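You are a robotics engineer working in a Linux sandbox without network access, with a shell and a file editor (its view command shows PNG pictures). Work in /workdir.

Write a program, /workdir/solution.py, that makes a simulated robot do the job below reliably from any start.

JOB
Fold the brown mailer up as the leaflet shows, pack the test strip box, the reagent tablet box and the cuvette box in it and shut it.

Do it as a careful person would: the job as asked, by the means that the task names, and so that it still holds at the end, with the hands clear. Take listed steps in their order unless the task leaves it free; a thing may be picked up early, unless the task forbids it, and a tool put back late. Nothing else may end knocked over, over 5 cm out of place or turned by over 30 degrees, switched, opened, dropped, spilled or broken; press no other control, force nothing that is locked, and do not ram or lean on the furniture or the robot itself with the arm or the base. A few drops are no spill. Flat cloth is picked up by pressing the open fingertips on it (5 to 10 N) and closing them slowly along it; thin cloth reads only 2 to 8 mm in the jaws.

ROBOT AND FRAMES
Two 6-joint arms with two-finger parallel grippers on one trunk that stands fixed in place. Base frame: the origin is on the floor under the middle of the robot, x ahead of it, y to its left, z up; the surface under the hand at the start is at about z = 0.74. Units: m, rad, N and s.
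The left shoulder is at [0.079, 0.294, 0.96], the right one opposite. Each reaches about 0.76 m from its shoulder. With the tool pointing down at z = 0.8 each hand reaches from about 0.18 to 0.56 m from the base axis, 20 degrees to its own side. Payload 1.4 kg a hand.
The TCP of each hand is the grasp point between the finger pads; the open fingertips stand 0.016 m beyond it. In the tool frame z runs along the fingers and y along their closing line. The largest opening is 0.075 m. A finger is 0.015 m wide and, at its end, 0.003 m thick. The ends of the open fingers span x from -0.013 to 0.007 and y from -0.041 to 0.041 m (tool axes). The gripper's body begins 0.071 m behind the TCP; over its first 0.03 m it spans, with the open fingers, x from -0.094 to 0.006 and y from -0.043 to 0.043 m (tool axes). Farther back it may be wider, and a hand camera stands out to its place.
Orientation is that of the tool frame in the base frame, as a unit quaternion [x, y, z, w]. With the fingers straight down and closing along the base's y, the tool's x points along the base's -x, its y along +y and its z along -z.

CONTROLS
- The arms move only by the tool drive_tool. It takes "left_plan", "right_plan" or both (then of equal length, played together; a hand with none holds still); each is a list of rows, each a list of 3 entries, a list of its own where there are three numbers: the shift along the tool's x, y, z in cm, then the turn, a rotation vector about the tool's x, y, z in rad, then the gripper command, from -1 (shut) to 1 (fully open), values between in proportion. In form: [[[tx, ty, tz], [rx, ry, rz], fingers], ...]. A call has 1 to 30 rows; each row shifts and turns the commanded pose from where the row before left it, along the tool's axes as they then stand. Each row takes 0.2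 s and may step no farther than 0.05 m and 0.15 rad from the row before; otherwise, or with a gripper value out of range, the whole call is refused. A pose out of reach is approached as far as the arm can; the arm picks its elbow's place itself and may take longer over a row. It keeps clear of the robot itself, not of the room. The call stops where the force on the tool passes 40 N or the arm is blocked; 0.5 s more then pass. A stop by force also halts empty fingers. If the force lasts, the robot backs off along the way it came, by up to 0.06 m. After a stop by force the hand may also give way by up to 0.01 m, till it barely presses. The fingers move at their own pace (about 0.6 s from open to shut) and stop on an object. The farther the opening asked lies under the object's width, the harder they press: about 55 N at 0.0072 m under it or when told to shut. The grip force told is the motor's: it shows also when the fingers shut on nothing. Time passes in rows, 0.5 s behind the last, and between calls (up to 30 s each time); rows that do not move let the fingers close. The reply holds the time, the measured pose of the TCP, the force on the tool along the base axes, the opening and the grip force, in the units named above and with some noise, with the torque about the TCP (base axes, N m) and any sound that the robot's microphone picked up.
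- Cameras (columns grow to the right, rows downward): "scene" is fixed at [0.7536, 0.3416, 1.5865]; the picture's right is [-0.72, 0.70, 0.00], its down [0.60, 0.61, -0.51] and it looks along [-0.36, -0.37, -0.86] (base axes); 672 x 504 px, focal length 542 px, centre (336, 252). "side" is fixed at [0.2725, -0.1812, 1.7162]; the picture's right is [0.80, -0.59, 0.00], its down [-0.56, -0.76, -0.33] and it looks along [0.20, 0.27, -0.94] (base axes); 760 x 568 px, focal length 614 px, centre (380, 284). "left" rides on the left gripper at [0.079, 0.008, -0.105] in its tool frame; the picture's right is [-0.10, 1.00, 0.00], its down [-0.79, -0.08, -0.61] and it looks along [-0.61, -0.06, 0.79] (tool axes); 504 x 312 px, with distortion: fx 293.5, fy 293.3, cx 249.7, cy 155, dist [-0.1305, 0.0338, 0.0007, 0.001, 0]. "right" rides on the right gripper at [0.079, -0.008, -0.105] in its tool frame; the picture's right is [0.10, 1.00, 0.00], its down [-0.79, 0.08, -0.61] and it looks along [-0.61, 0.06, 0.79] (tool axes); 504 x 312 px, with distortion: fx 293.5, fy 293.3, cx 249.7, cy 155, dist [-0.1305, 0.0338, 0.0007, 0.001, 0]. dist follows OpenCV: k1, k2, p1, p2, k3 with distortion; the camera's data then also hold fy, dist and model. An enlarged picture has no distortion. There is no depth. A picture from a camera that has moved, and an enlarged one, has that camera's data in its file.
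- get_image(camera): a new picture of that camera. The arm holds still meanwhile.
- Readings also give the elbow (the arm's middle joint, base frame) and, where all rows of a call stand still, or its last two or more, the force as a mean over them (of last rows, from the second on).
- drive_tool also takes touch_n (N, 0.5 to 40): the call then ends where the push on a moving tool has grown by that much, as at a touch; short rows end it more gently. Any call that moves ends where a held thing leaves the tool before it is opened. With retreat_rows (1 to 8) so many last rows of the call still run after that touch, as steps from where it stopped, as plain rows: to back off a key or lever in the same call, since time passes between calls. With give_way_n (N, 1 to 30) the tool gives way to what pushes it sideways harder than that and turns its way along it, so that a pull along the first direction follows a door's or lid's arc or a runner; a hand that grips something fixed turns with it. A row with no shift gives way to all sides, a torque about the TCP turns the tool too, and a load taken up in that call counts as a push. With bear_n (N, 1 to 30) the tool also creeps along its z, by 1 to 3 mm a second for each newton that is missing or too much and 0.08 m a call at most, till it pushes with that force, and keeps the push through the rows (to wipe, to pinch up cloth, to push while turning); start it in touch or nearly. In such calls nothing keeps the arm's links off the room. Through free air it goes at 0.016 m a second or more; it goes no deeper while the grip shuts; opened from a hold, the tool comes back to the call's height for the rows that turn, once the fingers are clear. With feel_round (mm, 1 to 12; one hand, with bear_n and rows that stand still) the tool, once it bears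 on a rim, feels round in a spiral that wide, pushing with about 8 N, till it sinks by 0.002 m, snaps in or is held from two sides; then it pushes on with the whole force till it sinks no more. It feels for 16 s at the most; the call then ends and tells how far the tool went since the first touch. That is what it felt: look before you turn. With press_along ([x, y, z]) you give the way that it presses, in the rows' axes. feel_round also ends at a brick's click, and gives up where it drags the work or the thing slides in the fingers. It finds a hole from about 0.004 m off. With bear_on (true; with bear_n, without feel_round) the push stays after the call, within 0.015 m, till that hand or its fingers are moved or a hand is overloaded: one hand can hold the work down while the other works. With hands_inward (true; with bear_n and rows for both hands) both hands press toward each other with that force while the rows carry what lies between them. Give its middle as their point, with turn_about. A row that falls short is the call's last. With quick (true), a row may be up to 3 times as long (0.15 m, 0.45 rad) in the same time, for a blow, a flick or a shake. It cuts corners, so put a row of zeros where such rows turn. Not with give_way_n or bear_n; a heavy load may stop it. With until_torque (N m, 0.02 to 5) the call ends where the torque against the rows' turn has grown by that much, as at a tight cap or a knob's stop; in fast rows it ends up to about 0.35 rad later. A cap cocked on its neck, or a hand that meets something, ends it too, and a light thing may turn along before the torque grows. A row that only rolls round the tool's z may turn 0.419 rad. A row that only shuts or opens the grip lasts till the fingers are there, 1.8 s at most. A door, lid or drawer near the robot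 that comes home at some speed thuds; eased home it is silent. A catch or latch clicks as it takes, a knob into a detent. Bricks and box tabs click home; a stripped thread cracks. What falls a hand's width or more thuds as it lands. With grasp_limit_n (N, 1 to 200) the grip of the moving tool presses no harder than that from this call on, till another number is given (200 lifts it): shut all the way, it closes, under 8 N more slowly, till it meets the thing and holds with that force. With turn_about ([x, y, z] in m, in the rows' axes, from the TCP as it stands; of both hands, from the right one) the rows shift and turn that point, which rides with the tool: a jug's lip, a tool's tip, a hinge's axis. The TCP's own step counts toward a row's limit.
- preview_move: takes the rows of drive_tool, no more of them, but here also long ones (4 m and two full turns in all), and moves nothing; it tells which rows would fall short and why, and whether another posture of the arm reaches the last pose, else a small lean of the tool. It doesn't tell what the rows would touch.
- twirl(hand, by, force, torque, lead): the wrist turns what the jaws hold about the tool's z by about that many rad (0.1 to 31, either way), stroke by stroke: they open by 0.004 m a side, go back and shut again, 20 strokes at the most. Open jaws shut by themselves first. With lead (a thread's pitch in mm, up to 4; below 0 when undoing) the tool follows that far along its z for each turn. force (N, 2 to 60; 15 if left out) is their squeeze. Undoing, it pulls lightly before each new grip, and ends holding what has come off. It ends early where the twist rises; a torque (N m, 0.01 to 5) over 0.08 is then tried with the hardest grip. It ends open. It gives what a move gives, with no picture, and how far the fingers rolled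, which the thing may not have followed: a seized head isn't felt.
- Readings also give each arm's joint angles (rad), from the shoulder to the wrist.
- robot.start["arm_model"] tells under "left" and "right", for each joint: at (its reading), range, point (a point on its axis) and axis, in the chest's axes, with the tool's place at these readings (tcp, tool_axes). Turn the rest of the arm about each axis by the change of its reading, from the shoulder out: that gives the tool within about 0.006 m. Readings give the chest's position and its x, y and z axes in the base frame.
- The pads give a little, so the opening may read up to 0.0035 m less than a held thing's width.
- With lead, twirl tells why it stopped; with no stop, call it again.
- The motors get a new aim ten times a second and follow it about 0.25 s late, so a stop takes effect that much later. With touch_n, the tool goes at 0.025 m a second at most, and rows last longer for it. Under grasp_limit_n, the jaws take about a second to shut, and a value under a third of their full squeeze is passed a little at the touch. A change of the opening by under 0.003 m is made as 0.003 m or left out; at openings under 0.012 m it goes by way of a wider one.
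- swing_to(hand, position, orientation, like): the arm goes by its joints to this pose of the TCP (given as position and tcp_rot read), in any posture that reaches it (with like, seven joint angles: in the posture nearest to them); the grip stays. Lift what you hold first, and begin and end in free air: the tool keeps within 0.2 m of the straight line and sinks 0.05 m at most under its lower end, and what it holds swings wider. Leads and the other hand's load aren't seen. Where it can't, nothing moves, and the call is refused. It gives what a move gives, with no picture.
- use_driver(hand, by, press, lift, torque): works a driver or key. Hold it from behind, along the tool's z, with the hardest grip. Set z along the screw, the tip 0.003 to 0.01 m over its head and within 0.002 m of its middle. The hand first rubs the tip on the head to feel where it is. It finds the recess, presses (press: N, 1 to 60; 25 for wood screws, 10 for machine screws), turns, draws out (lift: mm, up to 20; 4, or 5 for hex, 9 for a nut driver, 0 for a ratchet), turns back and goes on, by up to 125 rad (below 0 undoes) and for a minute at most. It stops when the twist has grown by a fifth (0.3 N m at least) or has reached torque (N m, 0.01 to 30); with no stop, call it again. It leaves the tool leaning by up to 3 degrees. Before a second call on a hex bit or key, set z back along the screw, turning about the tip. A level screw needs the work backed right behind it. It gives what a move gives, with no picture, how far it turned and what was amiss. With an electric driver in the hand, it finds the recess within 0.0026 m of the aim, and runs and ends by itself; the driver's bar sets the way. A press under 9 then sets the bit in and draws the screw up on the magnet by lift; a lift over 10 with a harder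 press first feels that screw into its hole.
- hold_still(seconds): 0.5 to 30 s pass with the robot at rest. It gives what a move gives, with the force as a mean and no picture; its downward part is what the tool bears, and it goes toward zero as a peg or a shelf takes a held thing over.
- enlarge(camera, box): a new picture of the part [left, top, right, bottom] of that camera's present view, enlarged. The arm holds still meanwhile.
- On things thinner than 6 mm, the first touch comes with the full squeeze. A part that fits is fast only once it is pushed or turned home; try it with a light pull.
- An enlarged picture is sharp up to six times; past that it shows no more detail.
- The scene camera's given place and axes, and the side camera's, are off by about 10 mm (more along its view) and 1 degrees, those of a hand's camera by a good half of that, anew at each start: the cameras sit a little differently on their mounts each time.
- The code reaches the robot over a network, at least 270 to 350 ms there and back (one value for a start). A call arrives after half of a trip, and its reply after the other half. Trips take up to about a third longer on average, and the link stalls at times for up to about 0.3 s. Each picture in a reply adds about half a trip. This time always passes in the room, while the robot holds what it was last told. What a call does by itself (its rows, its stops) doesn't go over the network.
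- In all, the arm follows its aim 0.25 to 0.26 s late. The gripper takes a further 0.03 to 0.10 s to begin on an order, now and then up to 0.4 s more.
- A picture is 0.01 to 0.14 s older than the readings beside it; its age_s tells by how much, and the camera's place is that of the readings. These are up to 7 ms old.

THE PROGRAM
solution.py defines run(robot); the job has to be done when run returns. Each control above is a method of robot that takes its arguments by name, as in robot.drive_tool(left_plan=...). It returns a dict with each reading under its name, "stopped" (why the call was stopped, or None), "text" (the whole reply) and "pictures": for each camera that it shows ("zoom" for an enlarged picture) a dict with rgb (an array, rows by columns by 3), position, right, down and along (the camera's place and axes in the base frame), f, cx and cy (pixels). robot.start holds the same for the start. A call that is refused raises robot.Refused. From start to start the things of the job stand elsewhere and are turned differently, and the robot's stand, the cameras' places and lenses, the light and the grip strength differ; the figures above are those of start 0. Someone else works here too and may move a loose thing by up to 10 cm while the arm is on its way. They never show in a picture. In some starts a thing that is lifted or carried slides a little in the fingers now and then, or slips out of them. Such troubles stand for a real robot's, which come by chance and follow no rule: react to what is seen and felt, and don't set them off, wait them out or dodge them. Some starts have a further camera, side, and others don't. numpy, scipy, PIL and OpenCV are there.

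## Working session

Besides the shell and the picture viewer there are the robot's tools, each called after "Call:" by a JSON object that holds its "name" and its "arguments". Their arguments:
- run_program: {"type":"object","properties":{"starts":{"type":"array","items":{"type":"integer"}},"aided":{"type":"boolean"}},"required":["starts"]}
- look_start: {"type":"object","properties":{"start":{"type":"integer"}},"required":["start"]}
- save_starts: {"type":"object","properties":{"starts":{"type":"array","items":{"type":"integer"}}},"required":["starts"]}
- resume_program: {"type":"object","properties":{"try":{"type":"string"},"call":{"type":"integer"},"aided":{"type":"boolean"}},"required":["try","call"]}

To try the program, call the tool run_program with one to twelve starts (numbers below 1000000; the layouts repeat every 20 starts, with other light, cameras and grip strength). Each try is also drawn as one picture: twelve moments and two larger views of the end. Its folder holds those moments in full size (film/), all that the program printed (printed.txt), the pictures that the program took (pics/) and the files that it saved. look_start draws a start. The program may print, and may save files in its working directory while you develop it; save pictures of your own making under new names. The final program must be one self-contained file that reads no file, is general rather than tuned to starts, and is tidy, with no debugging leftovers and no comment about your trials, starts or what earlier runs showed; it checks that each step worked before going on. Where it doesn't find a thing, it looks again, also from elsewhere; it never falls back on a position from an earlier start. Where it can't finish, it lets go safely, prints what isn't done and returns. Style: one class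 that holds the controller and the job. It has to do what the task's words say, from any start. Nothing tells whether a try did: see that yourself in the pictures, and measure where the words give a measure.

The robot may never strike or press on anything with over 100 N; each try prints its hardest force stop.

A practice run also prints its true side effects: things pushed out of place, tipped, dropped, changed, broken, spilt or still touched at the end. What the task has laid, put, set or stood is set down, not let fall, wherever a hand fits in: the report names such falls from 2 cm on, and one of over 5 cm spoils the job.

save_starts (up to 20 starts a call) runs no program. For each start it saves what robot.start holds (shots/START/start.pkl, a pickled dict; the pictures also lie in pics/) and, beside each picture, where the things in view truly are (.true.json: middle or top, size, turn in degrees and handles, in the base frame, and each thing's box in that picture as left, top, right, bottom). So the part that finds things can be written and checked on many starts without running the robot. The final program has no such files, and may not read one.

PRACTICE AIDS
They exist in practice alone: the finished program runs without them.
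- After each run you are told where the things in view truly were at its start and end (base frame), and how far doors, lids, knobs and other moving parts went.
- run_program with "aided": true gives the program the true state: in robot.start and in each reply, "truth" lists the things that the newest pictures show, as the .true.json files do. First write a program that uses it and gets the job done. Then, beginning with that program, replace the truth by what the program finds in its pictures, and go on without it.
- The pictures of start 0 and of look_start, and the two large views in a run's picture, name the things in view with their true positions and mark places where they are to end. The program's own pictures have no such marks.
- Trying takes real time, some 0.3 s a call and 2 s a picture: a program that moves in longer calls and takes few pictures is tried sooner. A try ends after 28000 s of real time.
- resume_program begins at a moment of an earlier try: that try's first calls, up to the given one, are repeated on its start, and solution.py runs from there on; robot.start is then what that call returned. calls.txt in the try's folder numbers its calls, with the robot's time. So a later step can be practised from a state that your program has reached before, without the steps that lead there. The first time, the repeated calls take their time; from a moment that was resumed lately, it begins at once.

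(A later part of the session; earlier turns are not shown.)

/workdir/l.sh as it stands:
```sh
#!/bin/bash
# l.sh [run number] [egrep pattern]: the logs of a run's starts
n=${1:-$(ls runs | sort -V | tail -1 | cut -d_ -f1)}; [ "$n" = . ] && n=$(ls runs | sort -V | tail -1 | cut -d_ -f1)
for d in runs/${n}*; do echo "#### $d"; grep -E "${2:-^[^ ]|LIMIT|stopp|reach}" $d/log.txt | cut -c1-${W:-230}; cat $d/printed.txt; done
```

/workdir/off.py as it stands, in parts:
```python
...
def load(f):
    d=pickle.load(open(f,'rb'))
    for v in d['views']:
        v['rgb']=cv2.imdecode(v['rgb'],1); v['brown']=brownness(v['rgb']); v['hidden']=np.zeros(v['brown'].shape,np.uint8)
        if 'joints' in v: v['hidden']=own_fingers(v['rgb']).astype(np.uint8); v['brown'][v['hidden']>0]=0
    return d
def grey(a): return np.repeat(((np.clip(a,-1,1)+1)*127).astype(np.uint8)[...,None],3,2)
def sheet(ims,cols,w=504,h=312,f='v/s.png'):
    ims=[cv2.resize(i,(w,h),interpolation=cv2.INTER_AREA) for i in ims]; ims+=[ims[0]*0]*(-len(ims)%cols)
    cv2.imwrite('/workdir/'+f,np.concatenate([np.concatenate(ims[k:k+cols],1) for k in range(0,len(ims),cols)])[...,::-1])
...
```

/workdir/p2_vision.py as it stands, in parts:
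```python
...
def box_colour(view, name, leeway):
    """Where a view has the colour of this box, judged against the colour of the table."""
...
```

```bash
cd /workdir && W=190 ./l.sh 076_start71 . | awk '/== 2/{f=1} f' | grep -v survey: | head -150
```

```text
== 2 prise the back wall up: call 67 t 114 real 317
  #68 drag:1070 |l [437 122   0] e[ 3.4  2.5 -2.1] F[ 5 -3  9] g0.0 |r [ 438 -126   -1] e[ 4.3 -6.4 -2.9] F[ 5 -4  9] g0.0 > U=-48 V=74
  #69 drag:1072 |l [435 121  52] e[ 1.2  1.  -0.2] F[ 0 -1 -2] g0.0 |r [ 433 -120   51] e[-0.5 -0.3 -0.8] F[ 5  1 -2] g0.0 > U=-51 V=78
S #80 [363.  -10.7   1.3] err [-1.2 -1.1 -0.8] 
  #81 drag:1070 |l [436 122   0] e[ 1.9  1.6 -2.5] F[ 4 -2 11] g0.0 |r [ 436 -127   -1] e[ 1.6 -7.4 -3.3] F[ 3 -6 12] g0.0 > U=-2 V=5
  #82 drag:1072 |l [433 119  52] e[-0.9 -0.6 -0.2] F[ 4 -1 -2] g0.0 |r [ 435 -120   51] e[ 0.8 -0.4 -1.1] F[ 1  0 -1] g0.0 > 
S #93 [359.2  -5.1   1.1] err [-1.  -0.5 -0. ] 
  #94 prise:1099 |l [ 84 103  13] e[ 0.3 -0.7  1. ] F[0 0 2] g63.8 |r [-14 -96  46] e[ 0.6 -0.5  0.9] F[1 0 1] g0.0 > 
  #95 prise:1100 |r [-15 -74  -1] e[-0.1 -4.  -3.1] F[-2  0 11] g0.0 > 
  #96 prise:1101 |l [ 82 104  -4] e[-1.6 -0.5 -4.1] F[-1  1 25] g63.8 > 
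  #97 prise:1102 |l [ 84 104  -4] e[-0.4 -0.1 -4.6] F[-1  0 25] g54.0 > 
  #98 prise:1106 |l [ 83 103  -3] e[-1.7 -1.2 -5.6] F[ 2 -2 24] g54.0 > back=3
  #99 prise:1106 |l [ 81 103   0] e[-2.8 -0.8 -5.9] F[ 4  0 23] g54.0 > back=8
  #100 prise:1106 |l [ 81 104   2] e[-2.9 -0.3 -6.4] F[ 2  0 23] g54.0 > back=13
  #101 prise:1106 |l [ 78 104   4] e[-4.5  0.3 -7. ] F[ 4  1 23] g54.0 > back=18 lbe=-2
  #102 prise:1106 |l [ 76 105   6] e[-5.   1.1 -7.5] F[ 3  1 23] g54.0 > back=24
  #103 prise:1106 |l [ 75 106   9] e[-5.4  1.6 -7.7] F[ 6  0 21] g54.0 > back=30
  #104 prise:1106 |l [ 73 106  11] e[-5.   1.8 -8.5] F[ 6  0 22] g53.6 > back=36 lbe=-3
  #105 prise:1106 |l [ 73 106  11] e[-5.1  1.9 -8.5] F[ 4  0 22] g54.0 > 
  #106 prise:1106 |l [ 73 106  11] e[-5.1  1.9 -8.5] F[ 5  0 21] g54.0 > 
  #107 prise:1106 |l [ 78 107   7] e[-3.9  3.3 -6.8] F[ 0  0 21] g54.0 > back=25 lbe=-1
  #108 prise:1106 |l [ 81 106   2] e[-2.2  2.1 -5.9] F[ 2 -1 22] g54.0 > back=14
  #109 prise:1108 |l [ 74 104  53] e[ 1.4  0.3 -3.6] F[ 5 -2 -7] g60.4 > rfe=12 ro=13 lo=-15 back=12 rbe=12 lbe=-11 lw=1 floor=13 U=-6 V=2 TH=4
  #110 prise:1109 |r [-15 -94  45] e[-0.1  0.6 -0.7] F[ 4  1 -2] g0.0 > rfe=1 ro=4 rt=2 lo=-11 ri=2 rbe=1 lbe=-8 floor=10 U=-8
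S #121 [343.4 -17.6  24.9] err [-1.8 -2.  -0.1] back=12(14) floor=13
== 3 lift the back wall: call 121 t 200 real 546
  #122 lift_back:1127 |l [140 191  90] e[-0.4  0.6 -0.2] F[ 1  0 -1] g30.4 |r [-19 -56  42] e[ 0.9 -0.6 -0.2] F[-1  0  0] g0.0 > back=13 U=3
  #123 lift_back:1128 |l [187 152  34] e[ 0.2 -0.5  0.3] F[ 0 -1  1] g30.4 |r [-11 -32  -1] e[-6.  -1.7 -2.9] F[-1 -2 19] g0.0 > floor=0 V=2
  #124 lift_back:1129 |l [186 117  34] e[-0.5  0.4  0.6] F[-2  1  2] g30.4 > 
  #127 lift_back:1130 |l [ 30 118 138] e[18.6  0.5  5.3] F[ 1  1 -2] g30.8 > back=87 lw=27 lid=7
X let_go Interrupted('a pose was out of reach')
  #128 let_go:756 |l [301 121 150] e[ 0.9 -0.9 -0.3] F[ 1  0 -3] g55.5 > back=38 lw=11 U=1
  #129 let_go:756 |r [ 344 -106   84] e[ 0.2 -0.5  0.1] F[ 2  0 -2] g0.0 > U=2
S #140 [342.9 -15.7  25.1] err [-1.2 -1.1 -0.9] back=38(53) lw=11 floor=0(14)
== 4 prise the front wall up: call 140 t 237 real 633
  #141 drag:1070 |l [330 136   1] e[-18.3   1.3  -0.6] F[-7  0 13] g0.0 |r [ 356 -140   -1] e[ 7.9 -5.1 -3.1] F[ 6 -3 11] g0.0 > U=16 V=7 TH=-14
  #142 drag:1072 |l [347 134  52] e[-1.1 -1.1 -0.4] F[ 0  1 -2] g0.0 |r [ 347 -135   51] e[-0.9 -0.4 -1. ] F[ 2  0 -2] g0.0 > U=18 TH=-17
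S #153 [355.7  -2.1   7.4] err [-0.4 -0.5 -0.7] back=38(52) lw=11 floor=0(14)
  #154 drag:1070 |l [336 138   1] e[-12.3   2.5  -0.7] F[-6  0 11] g0.0 |r [ 351 -141   -1] e[ 3.3 -5.8 -2.6] F[ 6 -3  8] g0.0 > U=2 V=1 TH=-1
  #155 drag:1072 |l [347 134  51] e[-1.  -1.1 -0.6] F[ 2  0 -2] g0.0 |r [ 347 -136   52] e[-0.6 -1.1 -0.3] F[ 1  0 -3] g0.0 > 
S #166 [357.9  -0.9   4.5] err [-0.3 -1.3 -0.6] back=38(53) lw=11 floor=0(14)
  #167 drag:1070 |l [338 138   1] e[-10.3   3.1  -0.8] F[-7  0 10] g0.0 |r [ 353 -139   -1] e[ 4.9 -4.4 -3. ] F[ 5 -4 11] g0.0 > V=1
  #168 drag:1072 |l [347 135  52] e[-0.7 -0.3 -0.1] F[ 3 -1 -2] g0.0 |r [ 347 -136   51] e[-0.6 -0.6 -1.2] F[ 0  0 -2] g0.0 > 
S #179 [357.8  -0.5   4.1] err [-0.4 -0.9 -0.9] back=38(53) lw=11 floor=0(14)
  #180 drag:1070 |l [339 138   1] e[-9.3  2.8 -0.9] F[-7  0 14] g0.0 |r [ 352 -140   -1] e[ 3.8 -5.2 -3.2] F[ 5 -3 10] g0.0 > 
  #181 drag:1072 |l [347 135  51] e[-0.8 -0.3 -0.9] F[-2  1 -2] g0.0 |r [ 348 -135   51] e[-0.2 -0.2 -1.2] F[ 0  1 -3] g0.0 > 
S #192 [358.2  -0.9   4. ] err [ 0.  -0.3 -0.1] back=38(53) lw=11 floor=0(14)
  #193 prise:1099 |l [-84 103  13] e[-0.1 -1.2  0.3] F[0 1 2] g63.8 |r [-15 -96  46] e[ 0.3 -0.6  0.2] F[-1 -2  2] g0.0 > 
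  #194 prise:1100 |r [-15 -74  -1] e[-0.2 -3.6 -3.1] F[ 0 -1 10] g0.0 > 
  #195 prise:1101 |l [-88 105  -2] e[-4.7  1.1 -2.6] F[ 2  0 27] g63.5 > 
  #196 prise:1102 |l [-89 105  -2] e[-5.   0.9 -2.6] F[-2  0 28] g55.9 > V=1
  #197 prise:1106 |l [-89 104   0] e[-4.2  0.5 -3. ] F[-2 -1 26] g55.9 > front=4
  #198 prise:1106 |l [-88 103   3] e[-4.1 -0.5 -2.8] F[-2 -1 26] g54.0 > front=9
  #199 prise:1106 |l [-87 103   5] e[-3.7 -0.6 -3.2] F[-4 -2 27] g54.0 > front=14
  #200 prise:1106 |l [-86 103   8] e[-3.4 -1.2 -3.2] F[-3  0 24] g54.0 > front=18
  #201 prise:1106 |l [-84 103  10] e[-2.5 -1.2 -3.3] F[-3 -2 23] g54.0 > front=25 lfe=1
  #202 prise:1106 |l [-82 103  13] e[-1.9 -1.2 -3.6] F[-4  0 25] g54.0 > front=30
  #203 prise:1106 |l [-80 103  15] e[-1.5 -1.1 -4.2] F[-6  0 24] g54.0 > front=37
  #204 prise:1106 |l [-79 103  15] e[-1.4 -1.2 -4.2] F[-4  0 24] g54.0 > 
  #205 prise:1106 |l [-79 103  15] e[-1.3 -1.2 -4.2] F[-3 -1 23] g54.0 > 
  #206 prise:1106 |l [-84 102  11] e[-2.7 -1.6 -3.1] F[ 1 -1 25] g54.0 > front=25
  #207 prise:1106 |l [-88 102   5] e[-4.4 -1.6 -2.8] F[ 0 -1 26] g54.0 > front=14
  #208 prise:1108 |l [-74 104  57] e[-1.4  0.2 -0.5] F[ 0 -1 -2] g61.2 > 
  #209 prise:1109 |r [-15 -95  45] e[-0.2  0.4 -0.7] F[ 2  1 -2] g0.0 > 
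S #220 [356.1  -0.3   4.7] err [-1.1 -0.7 -0.4] front=14(-20) back=37(52) lw=11 floor=0(14)
  #221 drag:1070 |l [335 138   1] e[-12.5   3.1  -1. ] F[-8  1 16] g0.0 |r [ 351 -140   -1] e[ 2.6 -4.7 -3. ] F[ 7 -2 10] g0.0 > 
  #222 drag:1072 |l [347 135  51] e[-1.3 -0.4 -0.6] F[ 0  1 -1] g0.0 |r [ 348 -135   52] e[ 0.3 -0.4 -0.4] F[ 0  1 -2] g0.0 > U=2
S #233 [356.6  -0.6   4.2] err [-1.5 -1.1 -0.9] front=14(-21) back=37(52) lw=11 floor=0(14)
  #234 drag:1070 |l [338 137   1] e[-10.    1.9  -0.8] F[-8  0 13] g0.0 |r [ 351 -141   -1] e[ 3.3 -5.7 -3.1] F[ 5 -3 12] g0.0 > U=2
  #235 drag:1072 |l [347 135  52] e[-0.8 -0.1 -0.3] F[ 0 -1  0] g0.0 |r [ 348 -135   51] e[-0.3 -0.1 -1.3] F[ 1  1 -1] g0.0 > 
S #246 [357.1  -0.5   3.9] err [-2.  -0.9 -0.1] front=14(-21) back=37(52) lw=11 floor=0(14)
  #247 prise:1099 |l [-84 103  13] e[-0.6 -0.7  0.4] F[ 1 -2  0] g63.5 |r [-15 -96  45] e[ 0.5 -0.7  0. ] F[ 0 -1  1] g0.0 > U=2
  #248 prise:1100 |r [-16 -74  -1] e[-0.9 -3.5 -2.8] F[4 2 9] g0.0 > 
  #249 prise:1101 |l [-88 104  -2] e[-4.5 -0.5 -2.5] F[ 0  0 28] g63.5 > 
  #250 prise:1102 |l [-89 105  -2] e[-5.   0.7 -2.6] F[-2 -1 28] g54.3 > lfe=-1 back=37 U=0
  #251 prise:1106 |l [-88 104   0] e[-3.9 -0.1 -2.8] F[-2 -1 25] g54.3 > front=18
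  #252 prise:1106 |l [-88 103   3] e[-3.5 -0.8 -2.8] F[-2  0 25] g54.3 > front=23
  #253 prise:1106 |l [-86 103   5] e[-3.  -0.9 -2.9] F[-2 -2 25] g54.3 > front=28 lfe=-2
  #254 prise:1106 |l [-85 103   8] e[-2.3 -1.4 -2.9] F[-4 -1 26] g54.3 > front=33
  #255 prise:1106 |l [-83 103  10] e[-1.7 -1.2 -3.2] F[-2 -1 25] g54.3 > front=39 lfe=-4
  #256 prise:1106 |l [-81 103  13] e[-1.1 -1.3 -3.4] F[-3 -1 24] g54.3 > front=45
  #257 prise:1106 |l [-79 103  15] e[-0.7 -1.5 -4.1] F[-4  1 24] g54.3 > front=51 lfe=-5
  #258 prise:1106 |l [-79 103  15] e[-0.6 -1.5 -4.1] F[-3  0 24] g54.3 > 
  #259 prise:1106 |l [-79 103  15] e[-0.6 -1.5 -4.1] F[-3 -1 24] g54.3 > 
  #260 prise:1106 |l [-83 103  11] e[-1.6 -1.5 -3.2] F[ 0 -2 25] g54.3 > front=39 lfe=-4
  #261 prise:1106 |l [-87 103   5] e[-3.6 -0.8 -2.9] F[ 1 -1 27] g54.3 > front=28 lfe=-3
  #262 prise:1108 |l [-74 104  56] e[-1.   0.1 -1. ] F[ 1 -2 -1] g61.6 > front=25 lfe=-1
  #263 prise:1109 |r [-16 -96  46] e[-0.7 -0.6  0.6] F[ 1  1 -3] g0.0 > 
S #274 [356.6   0.1   4.9] err [-0.5 -0.3 -0.2] front=25(-26) back=37(52) lw=11 floor=0(14)
  #275 drag:1070 |l [338 138   1] e[-10.2   3.3  -1.1] F[-8  2 16] g0.0 |r [ 351 -139   -1] e[ 3.1 -3.9 -2.9] F[ 3 -2 10] g0.0 > 
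  #276 drag:1072 |l [347 134  52] e[-1.3 -0.6 -0.3] F[ 3  1 -2] g0.0 |r [ 348 -135   51] e[ 0.1 -0.2 -0.8] F[ 1  0 -2] g0.0 > 
S #287 [357.2   0.1   3.9] err [-0.  -0.4 -0.2] front=25(-24) back=37(52) lw=11 floor=0(14)
  #288 prise:1099 |l [-83 103  14] e[ 0.3 -0.7  1.6] F[-1  1  2] g63.5 |r [-15 -96  46] e[ 0.2 -1.4  0.4] F[ 1 -1  1] g0.0 > 
  #289 prise:1100 |r [-15 -74  -1] e[-0.3 -4.3 -3. ] F[ 0  0 10] g0.0 > 
  #290 prise:1101 |l [-88 104  -2] e[-4.6 -0.4 -2.4] F[ 0  1 27] g63.5 > ri=1
  #291 prise:1102 |l [-85 104  -2] e[-0.7  0.1 -2.5] F[ 0  1 28] g37.6 > front=44 lfe=-5 U=-2 V=1 TH=2
X let_go Interrupted('the front wall slipped from the finger')
  #292 let_go:756 |l [261  99  97] e[ 0.2  1.2 -0.3] F[ 0  0 -1] g56.2 > front=26 lfe=-1 U=1 TH=0
  #293 let_go:756 |r [ 351 -123   85] e[ 0.6 -0.9 -1.2] F[ 0  0 -2] g0.0 > 
S #304 [357.7   0.8   3.7] err [-0.4 -0.6 -0.4] front=26(-27) back=37(52) lw=11 floor=0(14)
  #305 prise:1099 |l [-84 103  13] e[-0.2 -0.9  1. ] F[-1  0  1] g63.8 |r [-15 -95  46] e[-0.4 -0.5  0.2] F[ 0 -1  1] g0.0 > 
  #306 prise:1100 |r [-16 -74  -1] e[-0.9 -4.2 -3.2] F[-2  0 10] g0.0 > 
  #307 prise:1101 |l [-88 105  -2] e[-4.9  0.7 -2.7] F[ 1 -2 25] g63.8 > 
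  #308 prise:1102 |l [-86 105  -3] e[-2.5  0.6 -2.9] F[ 2 -1 26] g42.6 > front=38 lfe=-4 U=-1 V=2 TH=1
X let_go Interrupted('the front wall slipped from the finger')
  #309 let_go:756 |l [260 101  97] e[-0.   1.3 -0.8] F[-1  0 -2] g56.2 > front=26 lfe=-1
  #310 let_go:756 |r [ 350 -123   85] e[-0.1 -1.2 -1.4] F[ 0  0 -1] g0.0 > 
S #321 [356.6   1.7   4.2] err [-0.6 -0.7 -0.9] front=26(-28) back=37(52) lw=11 floor=0(14)
  #322 drag:1070 |l [338 140   1] e[-10.1   4.8  -0.9] F[-5  2 15] g0.0 |r [ 349 -139   -1] e[ 0.9 -4.2 -3.1] F[5 0 8] g0.0 > 
  #323 drag:1072 |l [346 135  53] e[-1.6  0.   0.8] F[ 1  0 -3] g0.0 |r [ 348 -136   51] e[ 0.4 -0.7 -0.5] F[ 0  0 -3] g0.0 > 
S #334 [356.2   1.7   3.7] err [-1.  -0.7 -0.4] front=26(-26) back=37(52) lw=11 floor=0(14)
  #335 prise:1099 |l [-84 103  13] e[-0.8 -1.1  0.6] F[-1  2  3] g63.8 |r [-15 -96  46] e[ 0.  -0.6  0.8] F[0 0 0] g0.0 > 
  #336 prise:1100 |r [-15 -73  -1] e[-0.3 -3.3 -3. ] F[1 0 7] g0.0 > 
  #337 prise:1101 |l [-87 104  -2] e[-3.5  0.  -2.5] F[-4 -2 28] g63.8 > 
  #338 prise:1102 |l [-89 105  -3] e[-4.9  0.6 -2.9] F[-4 -2 27] g58.9 > TH=1
  #339 prise:1106 |l [-81 104   0] e[ 3.4 -0.4 -3.1] F[ 1 -1 20] g39.9 > front=48 V=2
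X let_go Interrupted('the front wall slipped from the finger')
  #340 let_go:756 |l [268  99  99] e[-2.1 -0.8 -0.9] F[ 3 -3 -2] g56.2 > front=26
  #341 let_go:756 |r [ 347 -122   86] e[-0.8 -1.3 -0.2] F[ 0  0 -1] g0.0 > 
S #352 [354.1   2.4   4.9] err [-1.  -1.  -0.2] front=26(-28) back=37(52) lw=11 floor=0(14)
  #353 drag:1070 |l [334 139   1] e[-14.4   4.2  -0.9] F[-7  2 16] g0.0 |r [ 349 -139   -1] e[ 0.9 -3.7 -2.9] F[4 0 7] g0.0 > 
  #354 drag:1072 |l [345 134  53] e[-2.6 -0.8  0.6] F[ 3 -1 -2] g0.0 |r [ 348 -135   51] e[ 0.3 -0.2 -0.8] F[ 1  0 -4] g0.0 > 
S #365 [355.2   1.6   3.6] err [-0.   0.2 -0.4] front=26(-26) back=37(52) lw=11 floor=0(14)
  #366 prise:1099 |l [-83 103  13] e[ 0.3 -1.   0.9] F[-1  1  3] g63.8 |r [-14 -95  45] e[ 0.8 -0.2  0. ] F[-1  0  1] g0.0 > 
  #367 prise:1100 |r [-15 -73  -1] e[-0.3 -3.4 -3.1] F[ 1  0 11] g0.0 > 
  #368 prise:1101 |l [-86 104  -2] e[-2.6 -0.4 -2.6] F[-1  0 25] g63.8 > 
  #369 prise:1102 |l [-89 104  -2] e[-4.9  0.  -2.5] F[-5 -2 27] g55.9 > U=-3 V=2 TH=2
  #370 prise:1106 |l [-84 104   0] e[ 0.3 -0.4 -3.1] F[ 1  0 24] g39.9 > front=50
X let_go Interrupted('the front wall slipped from the finger')
  #371 let_go:756 |l [265 100  99] e[-2.4 -1.  -1. ] F[ 0 -1 -2] g56.2 > front=27
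  #372 let_go:756 |r [ 346 -122   85] e[-0.7 -0.7 -1.1] F[ 0  1 -2] g0.0 > 
S #383 [350.7   3.1   6. ] err [-0.5 -0.3 -0. ] front=27(-27) back=37(52) lw=11 floor=0(14)
X FAILED prise the front wall up Trouble('the front wall slipped from the finger')
```

```bash
cd /workdir && W=230 ./l.sh 076_start72 . | head -80
```

```text
#### runs/076_start72
== 0 find the mailer: call 0 t 0 real 0
  #1 get_ready:900 |l [300 201 231] e[0.4 1.1 0.6] F[1 0 1] g75.0 |r [ 301 -200  230] e[1.5 0.5 0.2] F[2 1 1] g75.0 > 
  #5 calibrate:854 |l [-41 131 162] e[-0.6  1.1  1.7] F[-4  2 -1] g75.0 |r [ -40 -130  160] e[-0.1 -0.4  0.4] F[0 0 0] g75.0 > U=7 V=-8
  #8 calibrate:854 |l [  0 170  72] e[ 0.4 -0.   1.6] F[0 1 1] g75.0 |r [   1 -171   70] e[ 0.9 -0.8  0. ] F[1 0 2] g75.0 > 
  #11 calibrate:854 |l [109 130  64] e[-1.3  0.2  4. ] F[-2  1  1] g75.0 |r [ 109 -131   60] e[-1.1 -0.8  0.1] F[-2  0  1] g75.0 > 
  #14 calibrate:854 |l [ 30 170  80] e[-0.1 -0.4  0.4] F[2 0 0] g75.0 |r [  30 -169   79] e[-0.4  0.9 -0.9] F[ 0  0 -1] g75.0 > 
  #17 calibrate:854 |l [  0 125 100] e[0.5 0.  0.1] F[ 2 -1 -2] g75.0 |r [   0 -125  100] e[-0.3 -0.3 -0.3] F[ 2  0 -1] g75.0 > 
  #20 calibrate:854 |l [-50 125  71] e[-0.4  0.3  0.9] F[ 2 -1 -1] g75.0 |r [ -51 -124   70] e[-1.1  1.3 -0. ] F[1 1 1] g75.0 > 
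C cost 2.0 shots 12 coarse [336. -30.   8.] -> [351.2 -39.4   8.5] bias [ 7.2 -2.4 -0.5]
  #23 get_ready:902 |l [298 201 230] e[-1.5  0.6 -0.3] F[-2  0 -1] g75.0 |r [ 300 -202  231] e[-0.5 -1.9  0.5] F[-2 -1  0] g75.0 > U=0 V=0
  #26 get_ready:902 |l [400 129 200] e[ 0.2 -0.8  0.4] F[-2  1  0] g75.0 |r [ 401 -130  200] e[1.1 0.4 0.4] F[-6 -1 -3] g75.0 > 
== 1 make room for folding655.2127286509063: call 28 t 32 real 100
  #29 search:933 |l [-30 160 171] e[-0.   0.3  0.7] F[ 3 -1  0] g75.0 |r [ -28 -160  171] e[1.6 0.3 0.6] F[3 0 1] g75.0 > 
  #30 search:934 |l [383 250 211] e[-1.5  0.3  0.8] F[-1  0 -2] g75.0 |r [ 385 -249  210] e[0.2 0.7 0.1] F[-2 -1  0] g75.0 > 
  #33 search:934 |l [383 380 209] e[-2.1 -0.2 -0.8] F[-5 -1 -2] g75.0 |r [ 386 -381  208] e[ 1.1 -1.4 -1.5] F[ 0  0 -1] g75.0 > 
  #36 search:934 |l [368 499 208] e[-2.1 -0.9 -1.8] F[0 0 1] g75.0 |r [ 370 -500  209] e[ 0.3 -0.5 -0.8] F[-1  0  0] g75.0 > 
  #39 search:934 |l [399 401 200] e[-0.5  1.1  0.1] F[-1  0 -1] g75.0 |r [ 400 -400  199] e[-0.  -0.2 -1.3] F[ 2 -2  1] g75.0 > 
  #42 search:935 |l [-29 162 171] e[1.  2.4 0.6] F[0 0 1] g75.0 |r [ -30 -160  171] e[-0.3 -0.2  0.6] F[0 0 0] g75.0 > 
B search {'tsb': (1, [array([378.8, 293.2,  19. ])]), 'rtb': (1, [array([465.9, 347.7,  70. ])]), 'cb': (1, [array([ 606.4, -269.6,   23.5])])}
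  #43 close_look:926 |l [379 292 120] e[-0.3 -1.6 -1.3] F[2 0 0] g75.0 > 
B #44 tsb 0.96 [378.8 294.8  19. ] err [0.6 1.2 0.5]
  #45 pick_up:970 |l [380 295   8] e[ 0.9 -0.1  1.8] F[0 1 2] g66.0 > 
  #46 pick_up:972 |l [380 295   7] e[1.  0.3 1.3] F[ 0 -1  0] g41.1 > 
  #47 carry:979 |l [380 429   7] e[-0.1 -0.6  1.3] F[0 0 4] g41.1 > 
  #48 carry:986 |l [375 429  96] e[-0.1 -1.4 -0.5] F[-1 -1 -2] g47.1 > 
  #49 close_look:926 |l [380 429 120] e[-0.1 -0.5 -1.2] F[ 0  1 -2] g75.0 > 
B #50 tsb 0.97 [380.2 429.6   0. ] err [ 3.   1.  -0.5]
  #51 close_look:926 |l [465 347 123] e[-0.7 -0.5  2. ] F[-4  0 -1] g75.0 > 
B #52 rtb 0.98 [466.7 350.3  69.5] err [1.4 1.7 1. ]
  #53 pick_up:970 |l [466 349   7] e[-0.4 -1.   1.3] F[ 4  1 -1] g63.9 > 
  #54 pick_up:972 |l [466 349   7] e[-0.4 -1.   0.6] F[3 0 1] g39.4 > 
  #55 carry:979 |l [490 429   7] e[ 0.2 -0.9  0.9] F[0 1 4] g39.6 > 
  #56 carry:986 |l [484 429  94] e[-0.5 -0.7 -1.6] F[-6 -2 -1] g45.6 > 
  #57 close_look:926 |l [490 429 121] e[-0.6 -0.4 -0. ] F[-4 -1 -1] g74.5 > 
B #58 rtb 0.97 [491.4 428.9  -0.5] err [3.2 0.3 0. ]
  #59 close_look:926 |r [ 568 -269  115] e[-0.5  0.4 -0.8] F[-6  0 -1] g75.0 > 
B #60 cb
  #61 search:933 |l [-29 160 171] e[1.1 0.2 0.5] F[ 3 -1  1] g74.5 |r [ -29 -160  169] e[ 1.   0.5 -0.7] F[4 1 1] g75.0 > 
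  #62 search:934 |l [383 248 209] e[-1.5 -1.9 -1. ] F[ 3 -1  2] g74.5 |r [ 385 -249  209] e[ 0.4  0.5 -0.5] F[3 0 0] g75.0 > 
  #65 search:934 |l [385 382 208] e[ 0.1  1.6 -1.5] F[-2 -1  0] g74.5 |r [ 385 -380  209] e[-0.1  0.4 -0.6] F[-2 -1  0] g75.0 > 
  #68 search:934 |l [370 498 209] e[-0.4 -2.4 -0.6] F[-3  0  0] g74.5 |r [ 371 -500  209] e[ 1.4 -0.3 -1.2] F[-2  1 -1] g75.0 > 
  #71 search:934 |l [399 400 199] e[-1.4  0.1 -1.2] F[2 1 0] g74.5 |r [ 401 -400  198] e[ 0.9 -0.4 -1.6] F[-1  0  0] g75.0 > 
  #74 search:935 |l [-28 163 170] e[2.2 3.3 0.1] F[3 0 2] g74.5 |r [ -29 -160  169] e[ 1.3 -0.4 -1.2] F[4 0 0] g75.0 > 
B search {'tsb': (1, [array([380.1, 427.8,   0.5])]), 'rtb': (1, [array([490.6, 427.7,   0. ])]), 'cb': (1, [array([ 606.3, -267.8,   24. ])])}
  #75 close_look:926 |r [ 567 -267  115] e[-1.1  0.4 -0.9] F[-4  0 -1] g75.0 > 
B #76 cb
  #77 search:933 |l [-28 163 170] e[1.7 2.7 0.3] F[ 0  0 -1] g74.5 |r [ -27 -160  168] e[ 3.1 -0.2 -2.3] F[5 0 0] g75.0 > 
  #78 search:934 |l [384 249 208] e[-1.3 -1.4 -1.6] F[-2  1  0] g74.5 |r [ 386 -250  209] e[ 1.2  0.1 -1.1] F[-3 -1 -2] g75.0 > 
  #81 search:934 |l [385 380 210] e[-0.2  0.1  0.1] F[-2  0 -1] g74.5 |r [ 386 -382  209] e[ 0.5 -2.2 -1.4] F[-1  0 -1] g75.0 > 
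  #84 search:934 |l [368 499 209] e[-2.4 -1.2 -1.1] F[-2 -1  0] g74.5 |r [ 371 -500  208] e[ 1.3 -0.2 -2.3] F[-2  1 -1] g75.0 > 
  #87 search:934 |l [398 401 198] e[-1.8  1.1 -2.3] F[2 1 0] g74.5 |r [ 401 -401  199] e[ 0.8 -1.1 -1.2] F[ 3 -1  1] g75.0 > 
  #90 search:935 |l [-31 161 168] e[-1.2  1.2 -2.4] F[0 0 2] g74.5 |r [ -31 -161  170] e[-0.6 -0.9  0.5] F[ 0 -1  2] g75.0 > 
B search {'tsb': (1, [array([379.5, 428.7,   0.5])]), 'rtb': (1, [array([490.2, 428.8,   0. ])]), 'cb': (1, [array([ 605.6, -267.9,   23.5])])}
  #91 close_look:926 |r [ 567 -268  113] e[-0.2 -0.3 -3.2] F[-5  1 -1] g75.0 > 
B #92 cb
  #93 search:933 |l [-32 161 168] e[-1.5  0.9 -2.2] F[0 0 1] g74.5 |r [ -25 -161  166] e[ 4.6 -0.9 -4.4] F[ 4 -2  0] g75.0 > 
  #94 search:934 |l [384 250 207] e[-1.1 -0.5 -2.6] F[ 0 -1 -1] g74.5 |r [ 385 -250  208] e[ 0.1 -0.2 -1.7] F[-1 -2 -1] g75.0 > 
  #97 search:934 |l [384 381 210] e[-1.4  1.3  0. ] F[ 1 -1  0] g74.5 |r [ 386 -380  210] e[1.1 0.4 0.2] F[-3  0 -2] g75.0 > 
  #100 search:934 |l [368 500 207] e[-2.2  0.  -2.6] F[-3 -1 -1] g74.5 |r [ 369 -499  208] e[-1.1  0.7 -2.4] F[-2  2  0] g75.0 > 
  #103 search:934 |l [399 400 197] e[-0.7 -0.1 -3.1] F[4 2 2] g74.5 |r [ 399 -400  199] e[-0.7 -0.3 -0.9] F[ 3 -1  1] g75.0 > 
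  #106 search:935 |l [-32 160 167] e[-2.2 -0.1 -3.4] F[ 2 -1  1] g74.5 |r [ -29 -163  170] e[ 1.  -2.6  0.4] F[3 0 1] g75.0 > 
B search {'tsb': (1, [array([380. , 427.8,   0. ])]), 'rtb': (1, [array([490.5, 428.1,   0. ])]), 'cb': (2, [array([ 606.4, -267.6,   24. ])])}
X FAILED make room for folding Trouble('the cuvette box was not found')
```

```bash
cd /workdir && ls runs/076_start72 | head -30; ls runs/076_start72/pics | sed -n 1,200p | grep -E '060|059|039|040|041' ; cat off.py | head -60; cat montage.py
```

```text
box_044_000.pkl
box_050_001.pkl
box_052_002.pkl
box_058_003.pkl
box_060_004.pkl
box_076_005.pkl
box_092_006.pkl
calls.txt
ck0.pkl
ck1.pkl
far_042_000.pkl
far_042_001.pkl
far_042_002.pkl
far_042_003.pkl
far_042_004.pkl
far_042_005.pkl
far_042_006.pkl
far_042_007.pkl
far_074_008.pkl
far_074_009.pkl
far_074_010.pkl
far_074_011.pkl
far_074_012.pkl
far_074_013.pkl
far_074_014.pkl
far_074_015.pkl
far_090_016.pkl
far_090_017.pkl
far_090_018.pkl
far_090_019.pkl
039_left.json
039_left.png
040_right.json
040_right.png
059_left.json
059_left.png
import pickle,json,glob,time,sys
for f in ('p1_geom','p2_vision','p3_ctrl'): exec(open('/workdir/'+f+'.py').read())
np.set_printoptions(precision=1,suppress=True,linewidth=220)
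def load(f):
    d=pickle.load(open(f,'rb'))
    for v in d['views']:
        v['rgb']=cv2.imdecode(v['rgb'],1); v['brown']=brownness(v['rgb']); v['hidden']=np.zeros(v['brown'].shape,np.uint8)
        if 'joints' in v: v['hidden']=own_fingers(v['rgb']).astype(np.uint8); v['brown'][v['hidden']>0]=0
    return d
def grey(a): return np.repeat(((np.clip(a,-1,1)+1)*127).astype(np.uint8)[...,None],3,2)
def sheet(ims,cols,w=504,h=312,f='v/s.png'):
    ims=[cv2.resize(i,(w,h),interpolation=cv2.INTER_AREA) for i in ims]; ims+=[ims[0]*0]*(-len(ims)%cols)
    cv2.imwrite('/workdir/'+f,np.concatenate([np.concatenate(ims[k:k+cols],1) for k in range(0,len(ims),cols)])[...,::-1])
def short(n): return ''.join(w[0] for w in n.split()) if ' ' in n else n
def overlay(v,place,folds):
    im=v['rgb'].copy(); n,p,px,nm=silhouette(v,placed_frames(place,folds))
    for q in px: im[int(round(q[1])),int(round(q[0]))]=(255,0,0)
    return im
import sys
from PIL import Image, ImageDraw
def montage(files,out,cols=3,w=None,labels=None):
    ims=[Image.open(f).convert('RGB') if isinstance(f,str) else f for f in files]
    w=w or ims[0].width
    ims=[i.resize((w,int(i.height*w/i.width)),Image.LANCZOS) for i in ims]
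    h=max(i.height for i in ims)
    rows=(len(ims)+cols-1)//cols
    M=Image.new('RGB',(cols*w,rows*h))
    for k,i in enumerate(ims):
        d=ImageDraw.Draw(i); lab=labels[k] if labels else (files[k][-40:] if isinstance(files[k],str) else str(k))
        d.rectangle([0,0,6*len(lab)+4,12],fill=(0,0,0)); d.text((2,0),lab,fill=(255,255,0))
        M.paste(i,((k%cols)*w,(k//cols)*h))
    M.save(out)
if __name__=='__main__':
    montage(sys.argv[4:],sys.argv[1],int(sys.argv[2]),int(sys.argv[3]))
```

```bash
cd /workdir && cat > t5.py <<'E'
from off import *
d=load('runs/076_start72/box_060_004.pkl'); v=d['views'][0]
ims=[v['rgb']]+[grey(box_colour(v,'cuvette box',l)*2.-1) for l in (0,.1,-.1)]
d2=load('runs/076_start72/far_042_007.pkl'); ims+=[d2['views'][0]['rgb'],grey(box_colour(d2['views'][0],'cuvette box',0)*2.-1)]
sheet(ims,3)
E
python3 t5.py
```

```text
(no output)
```

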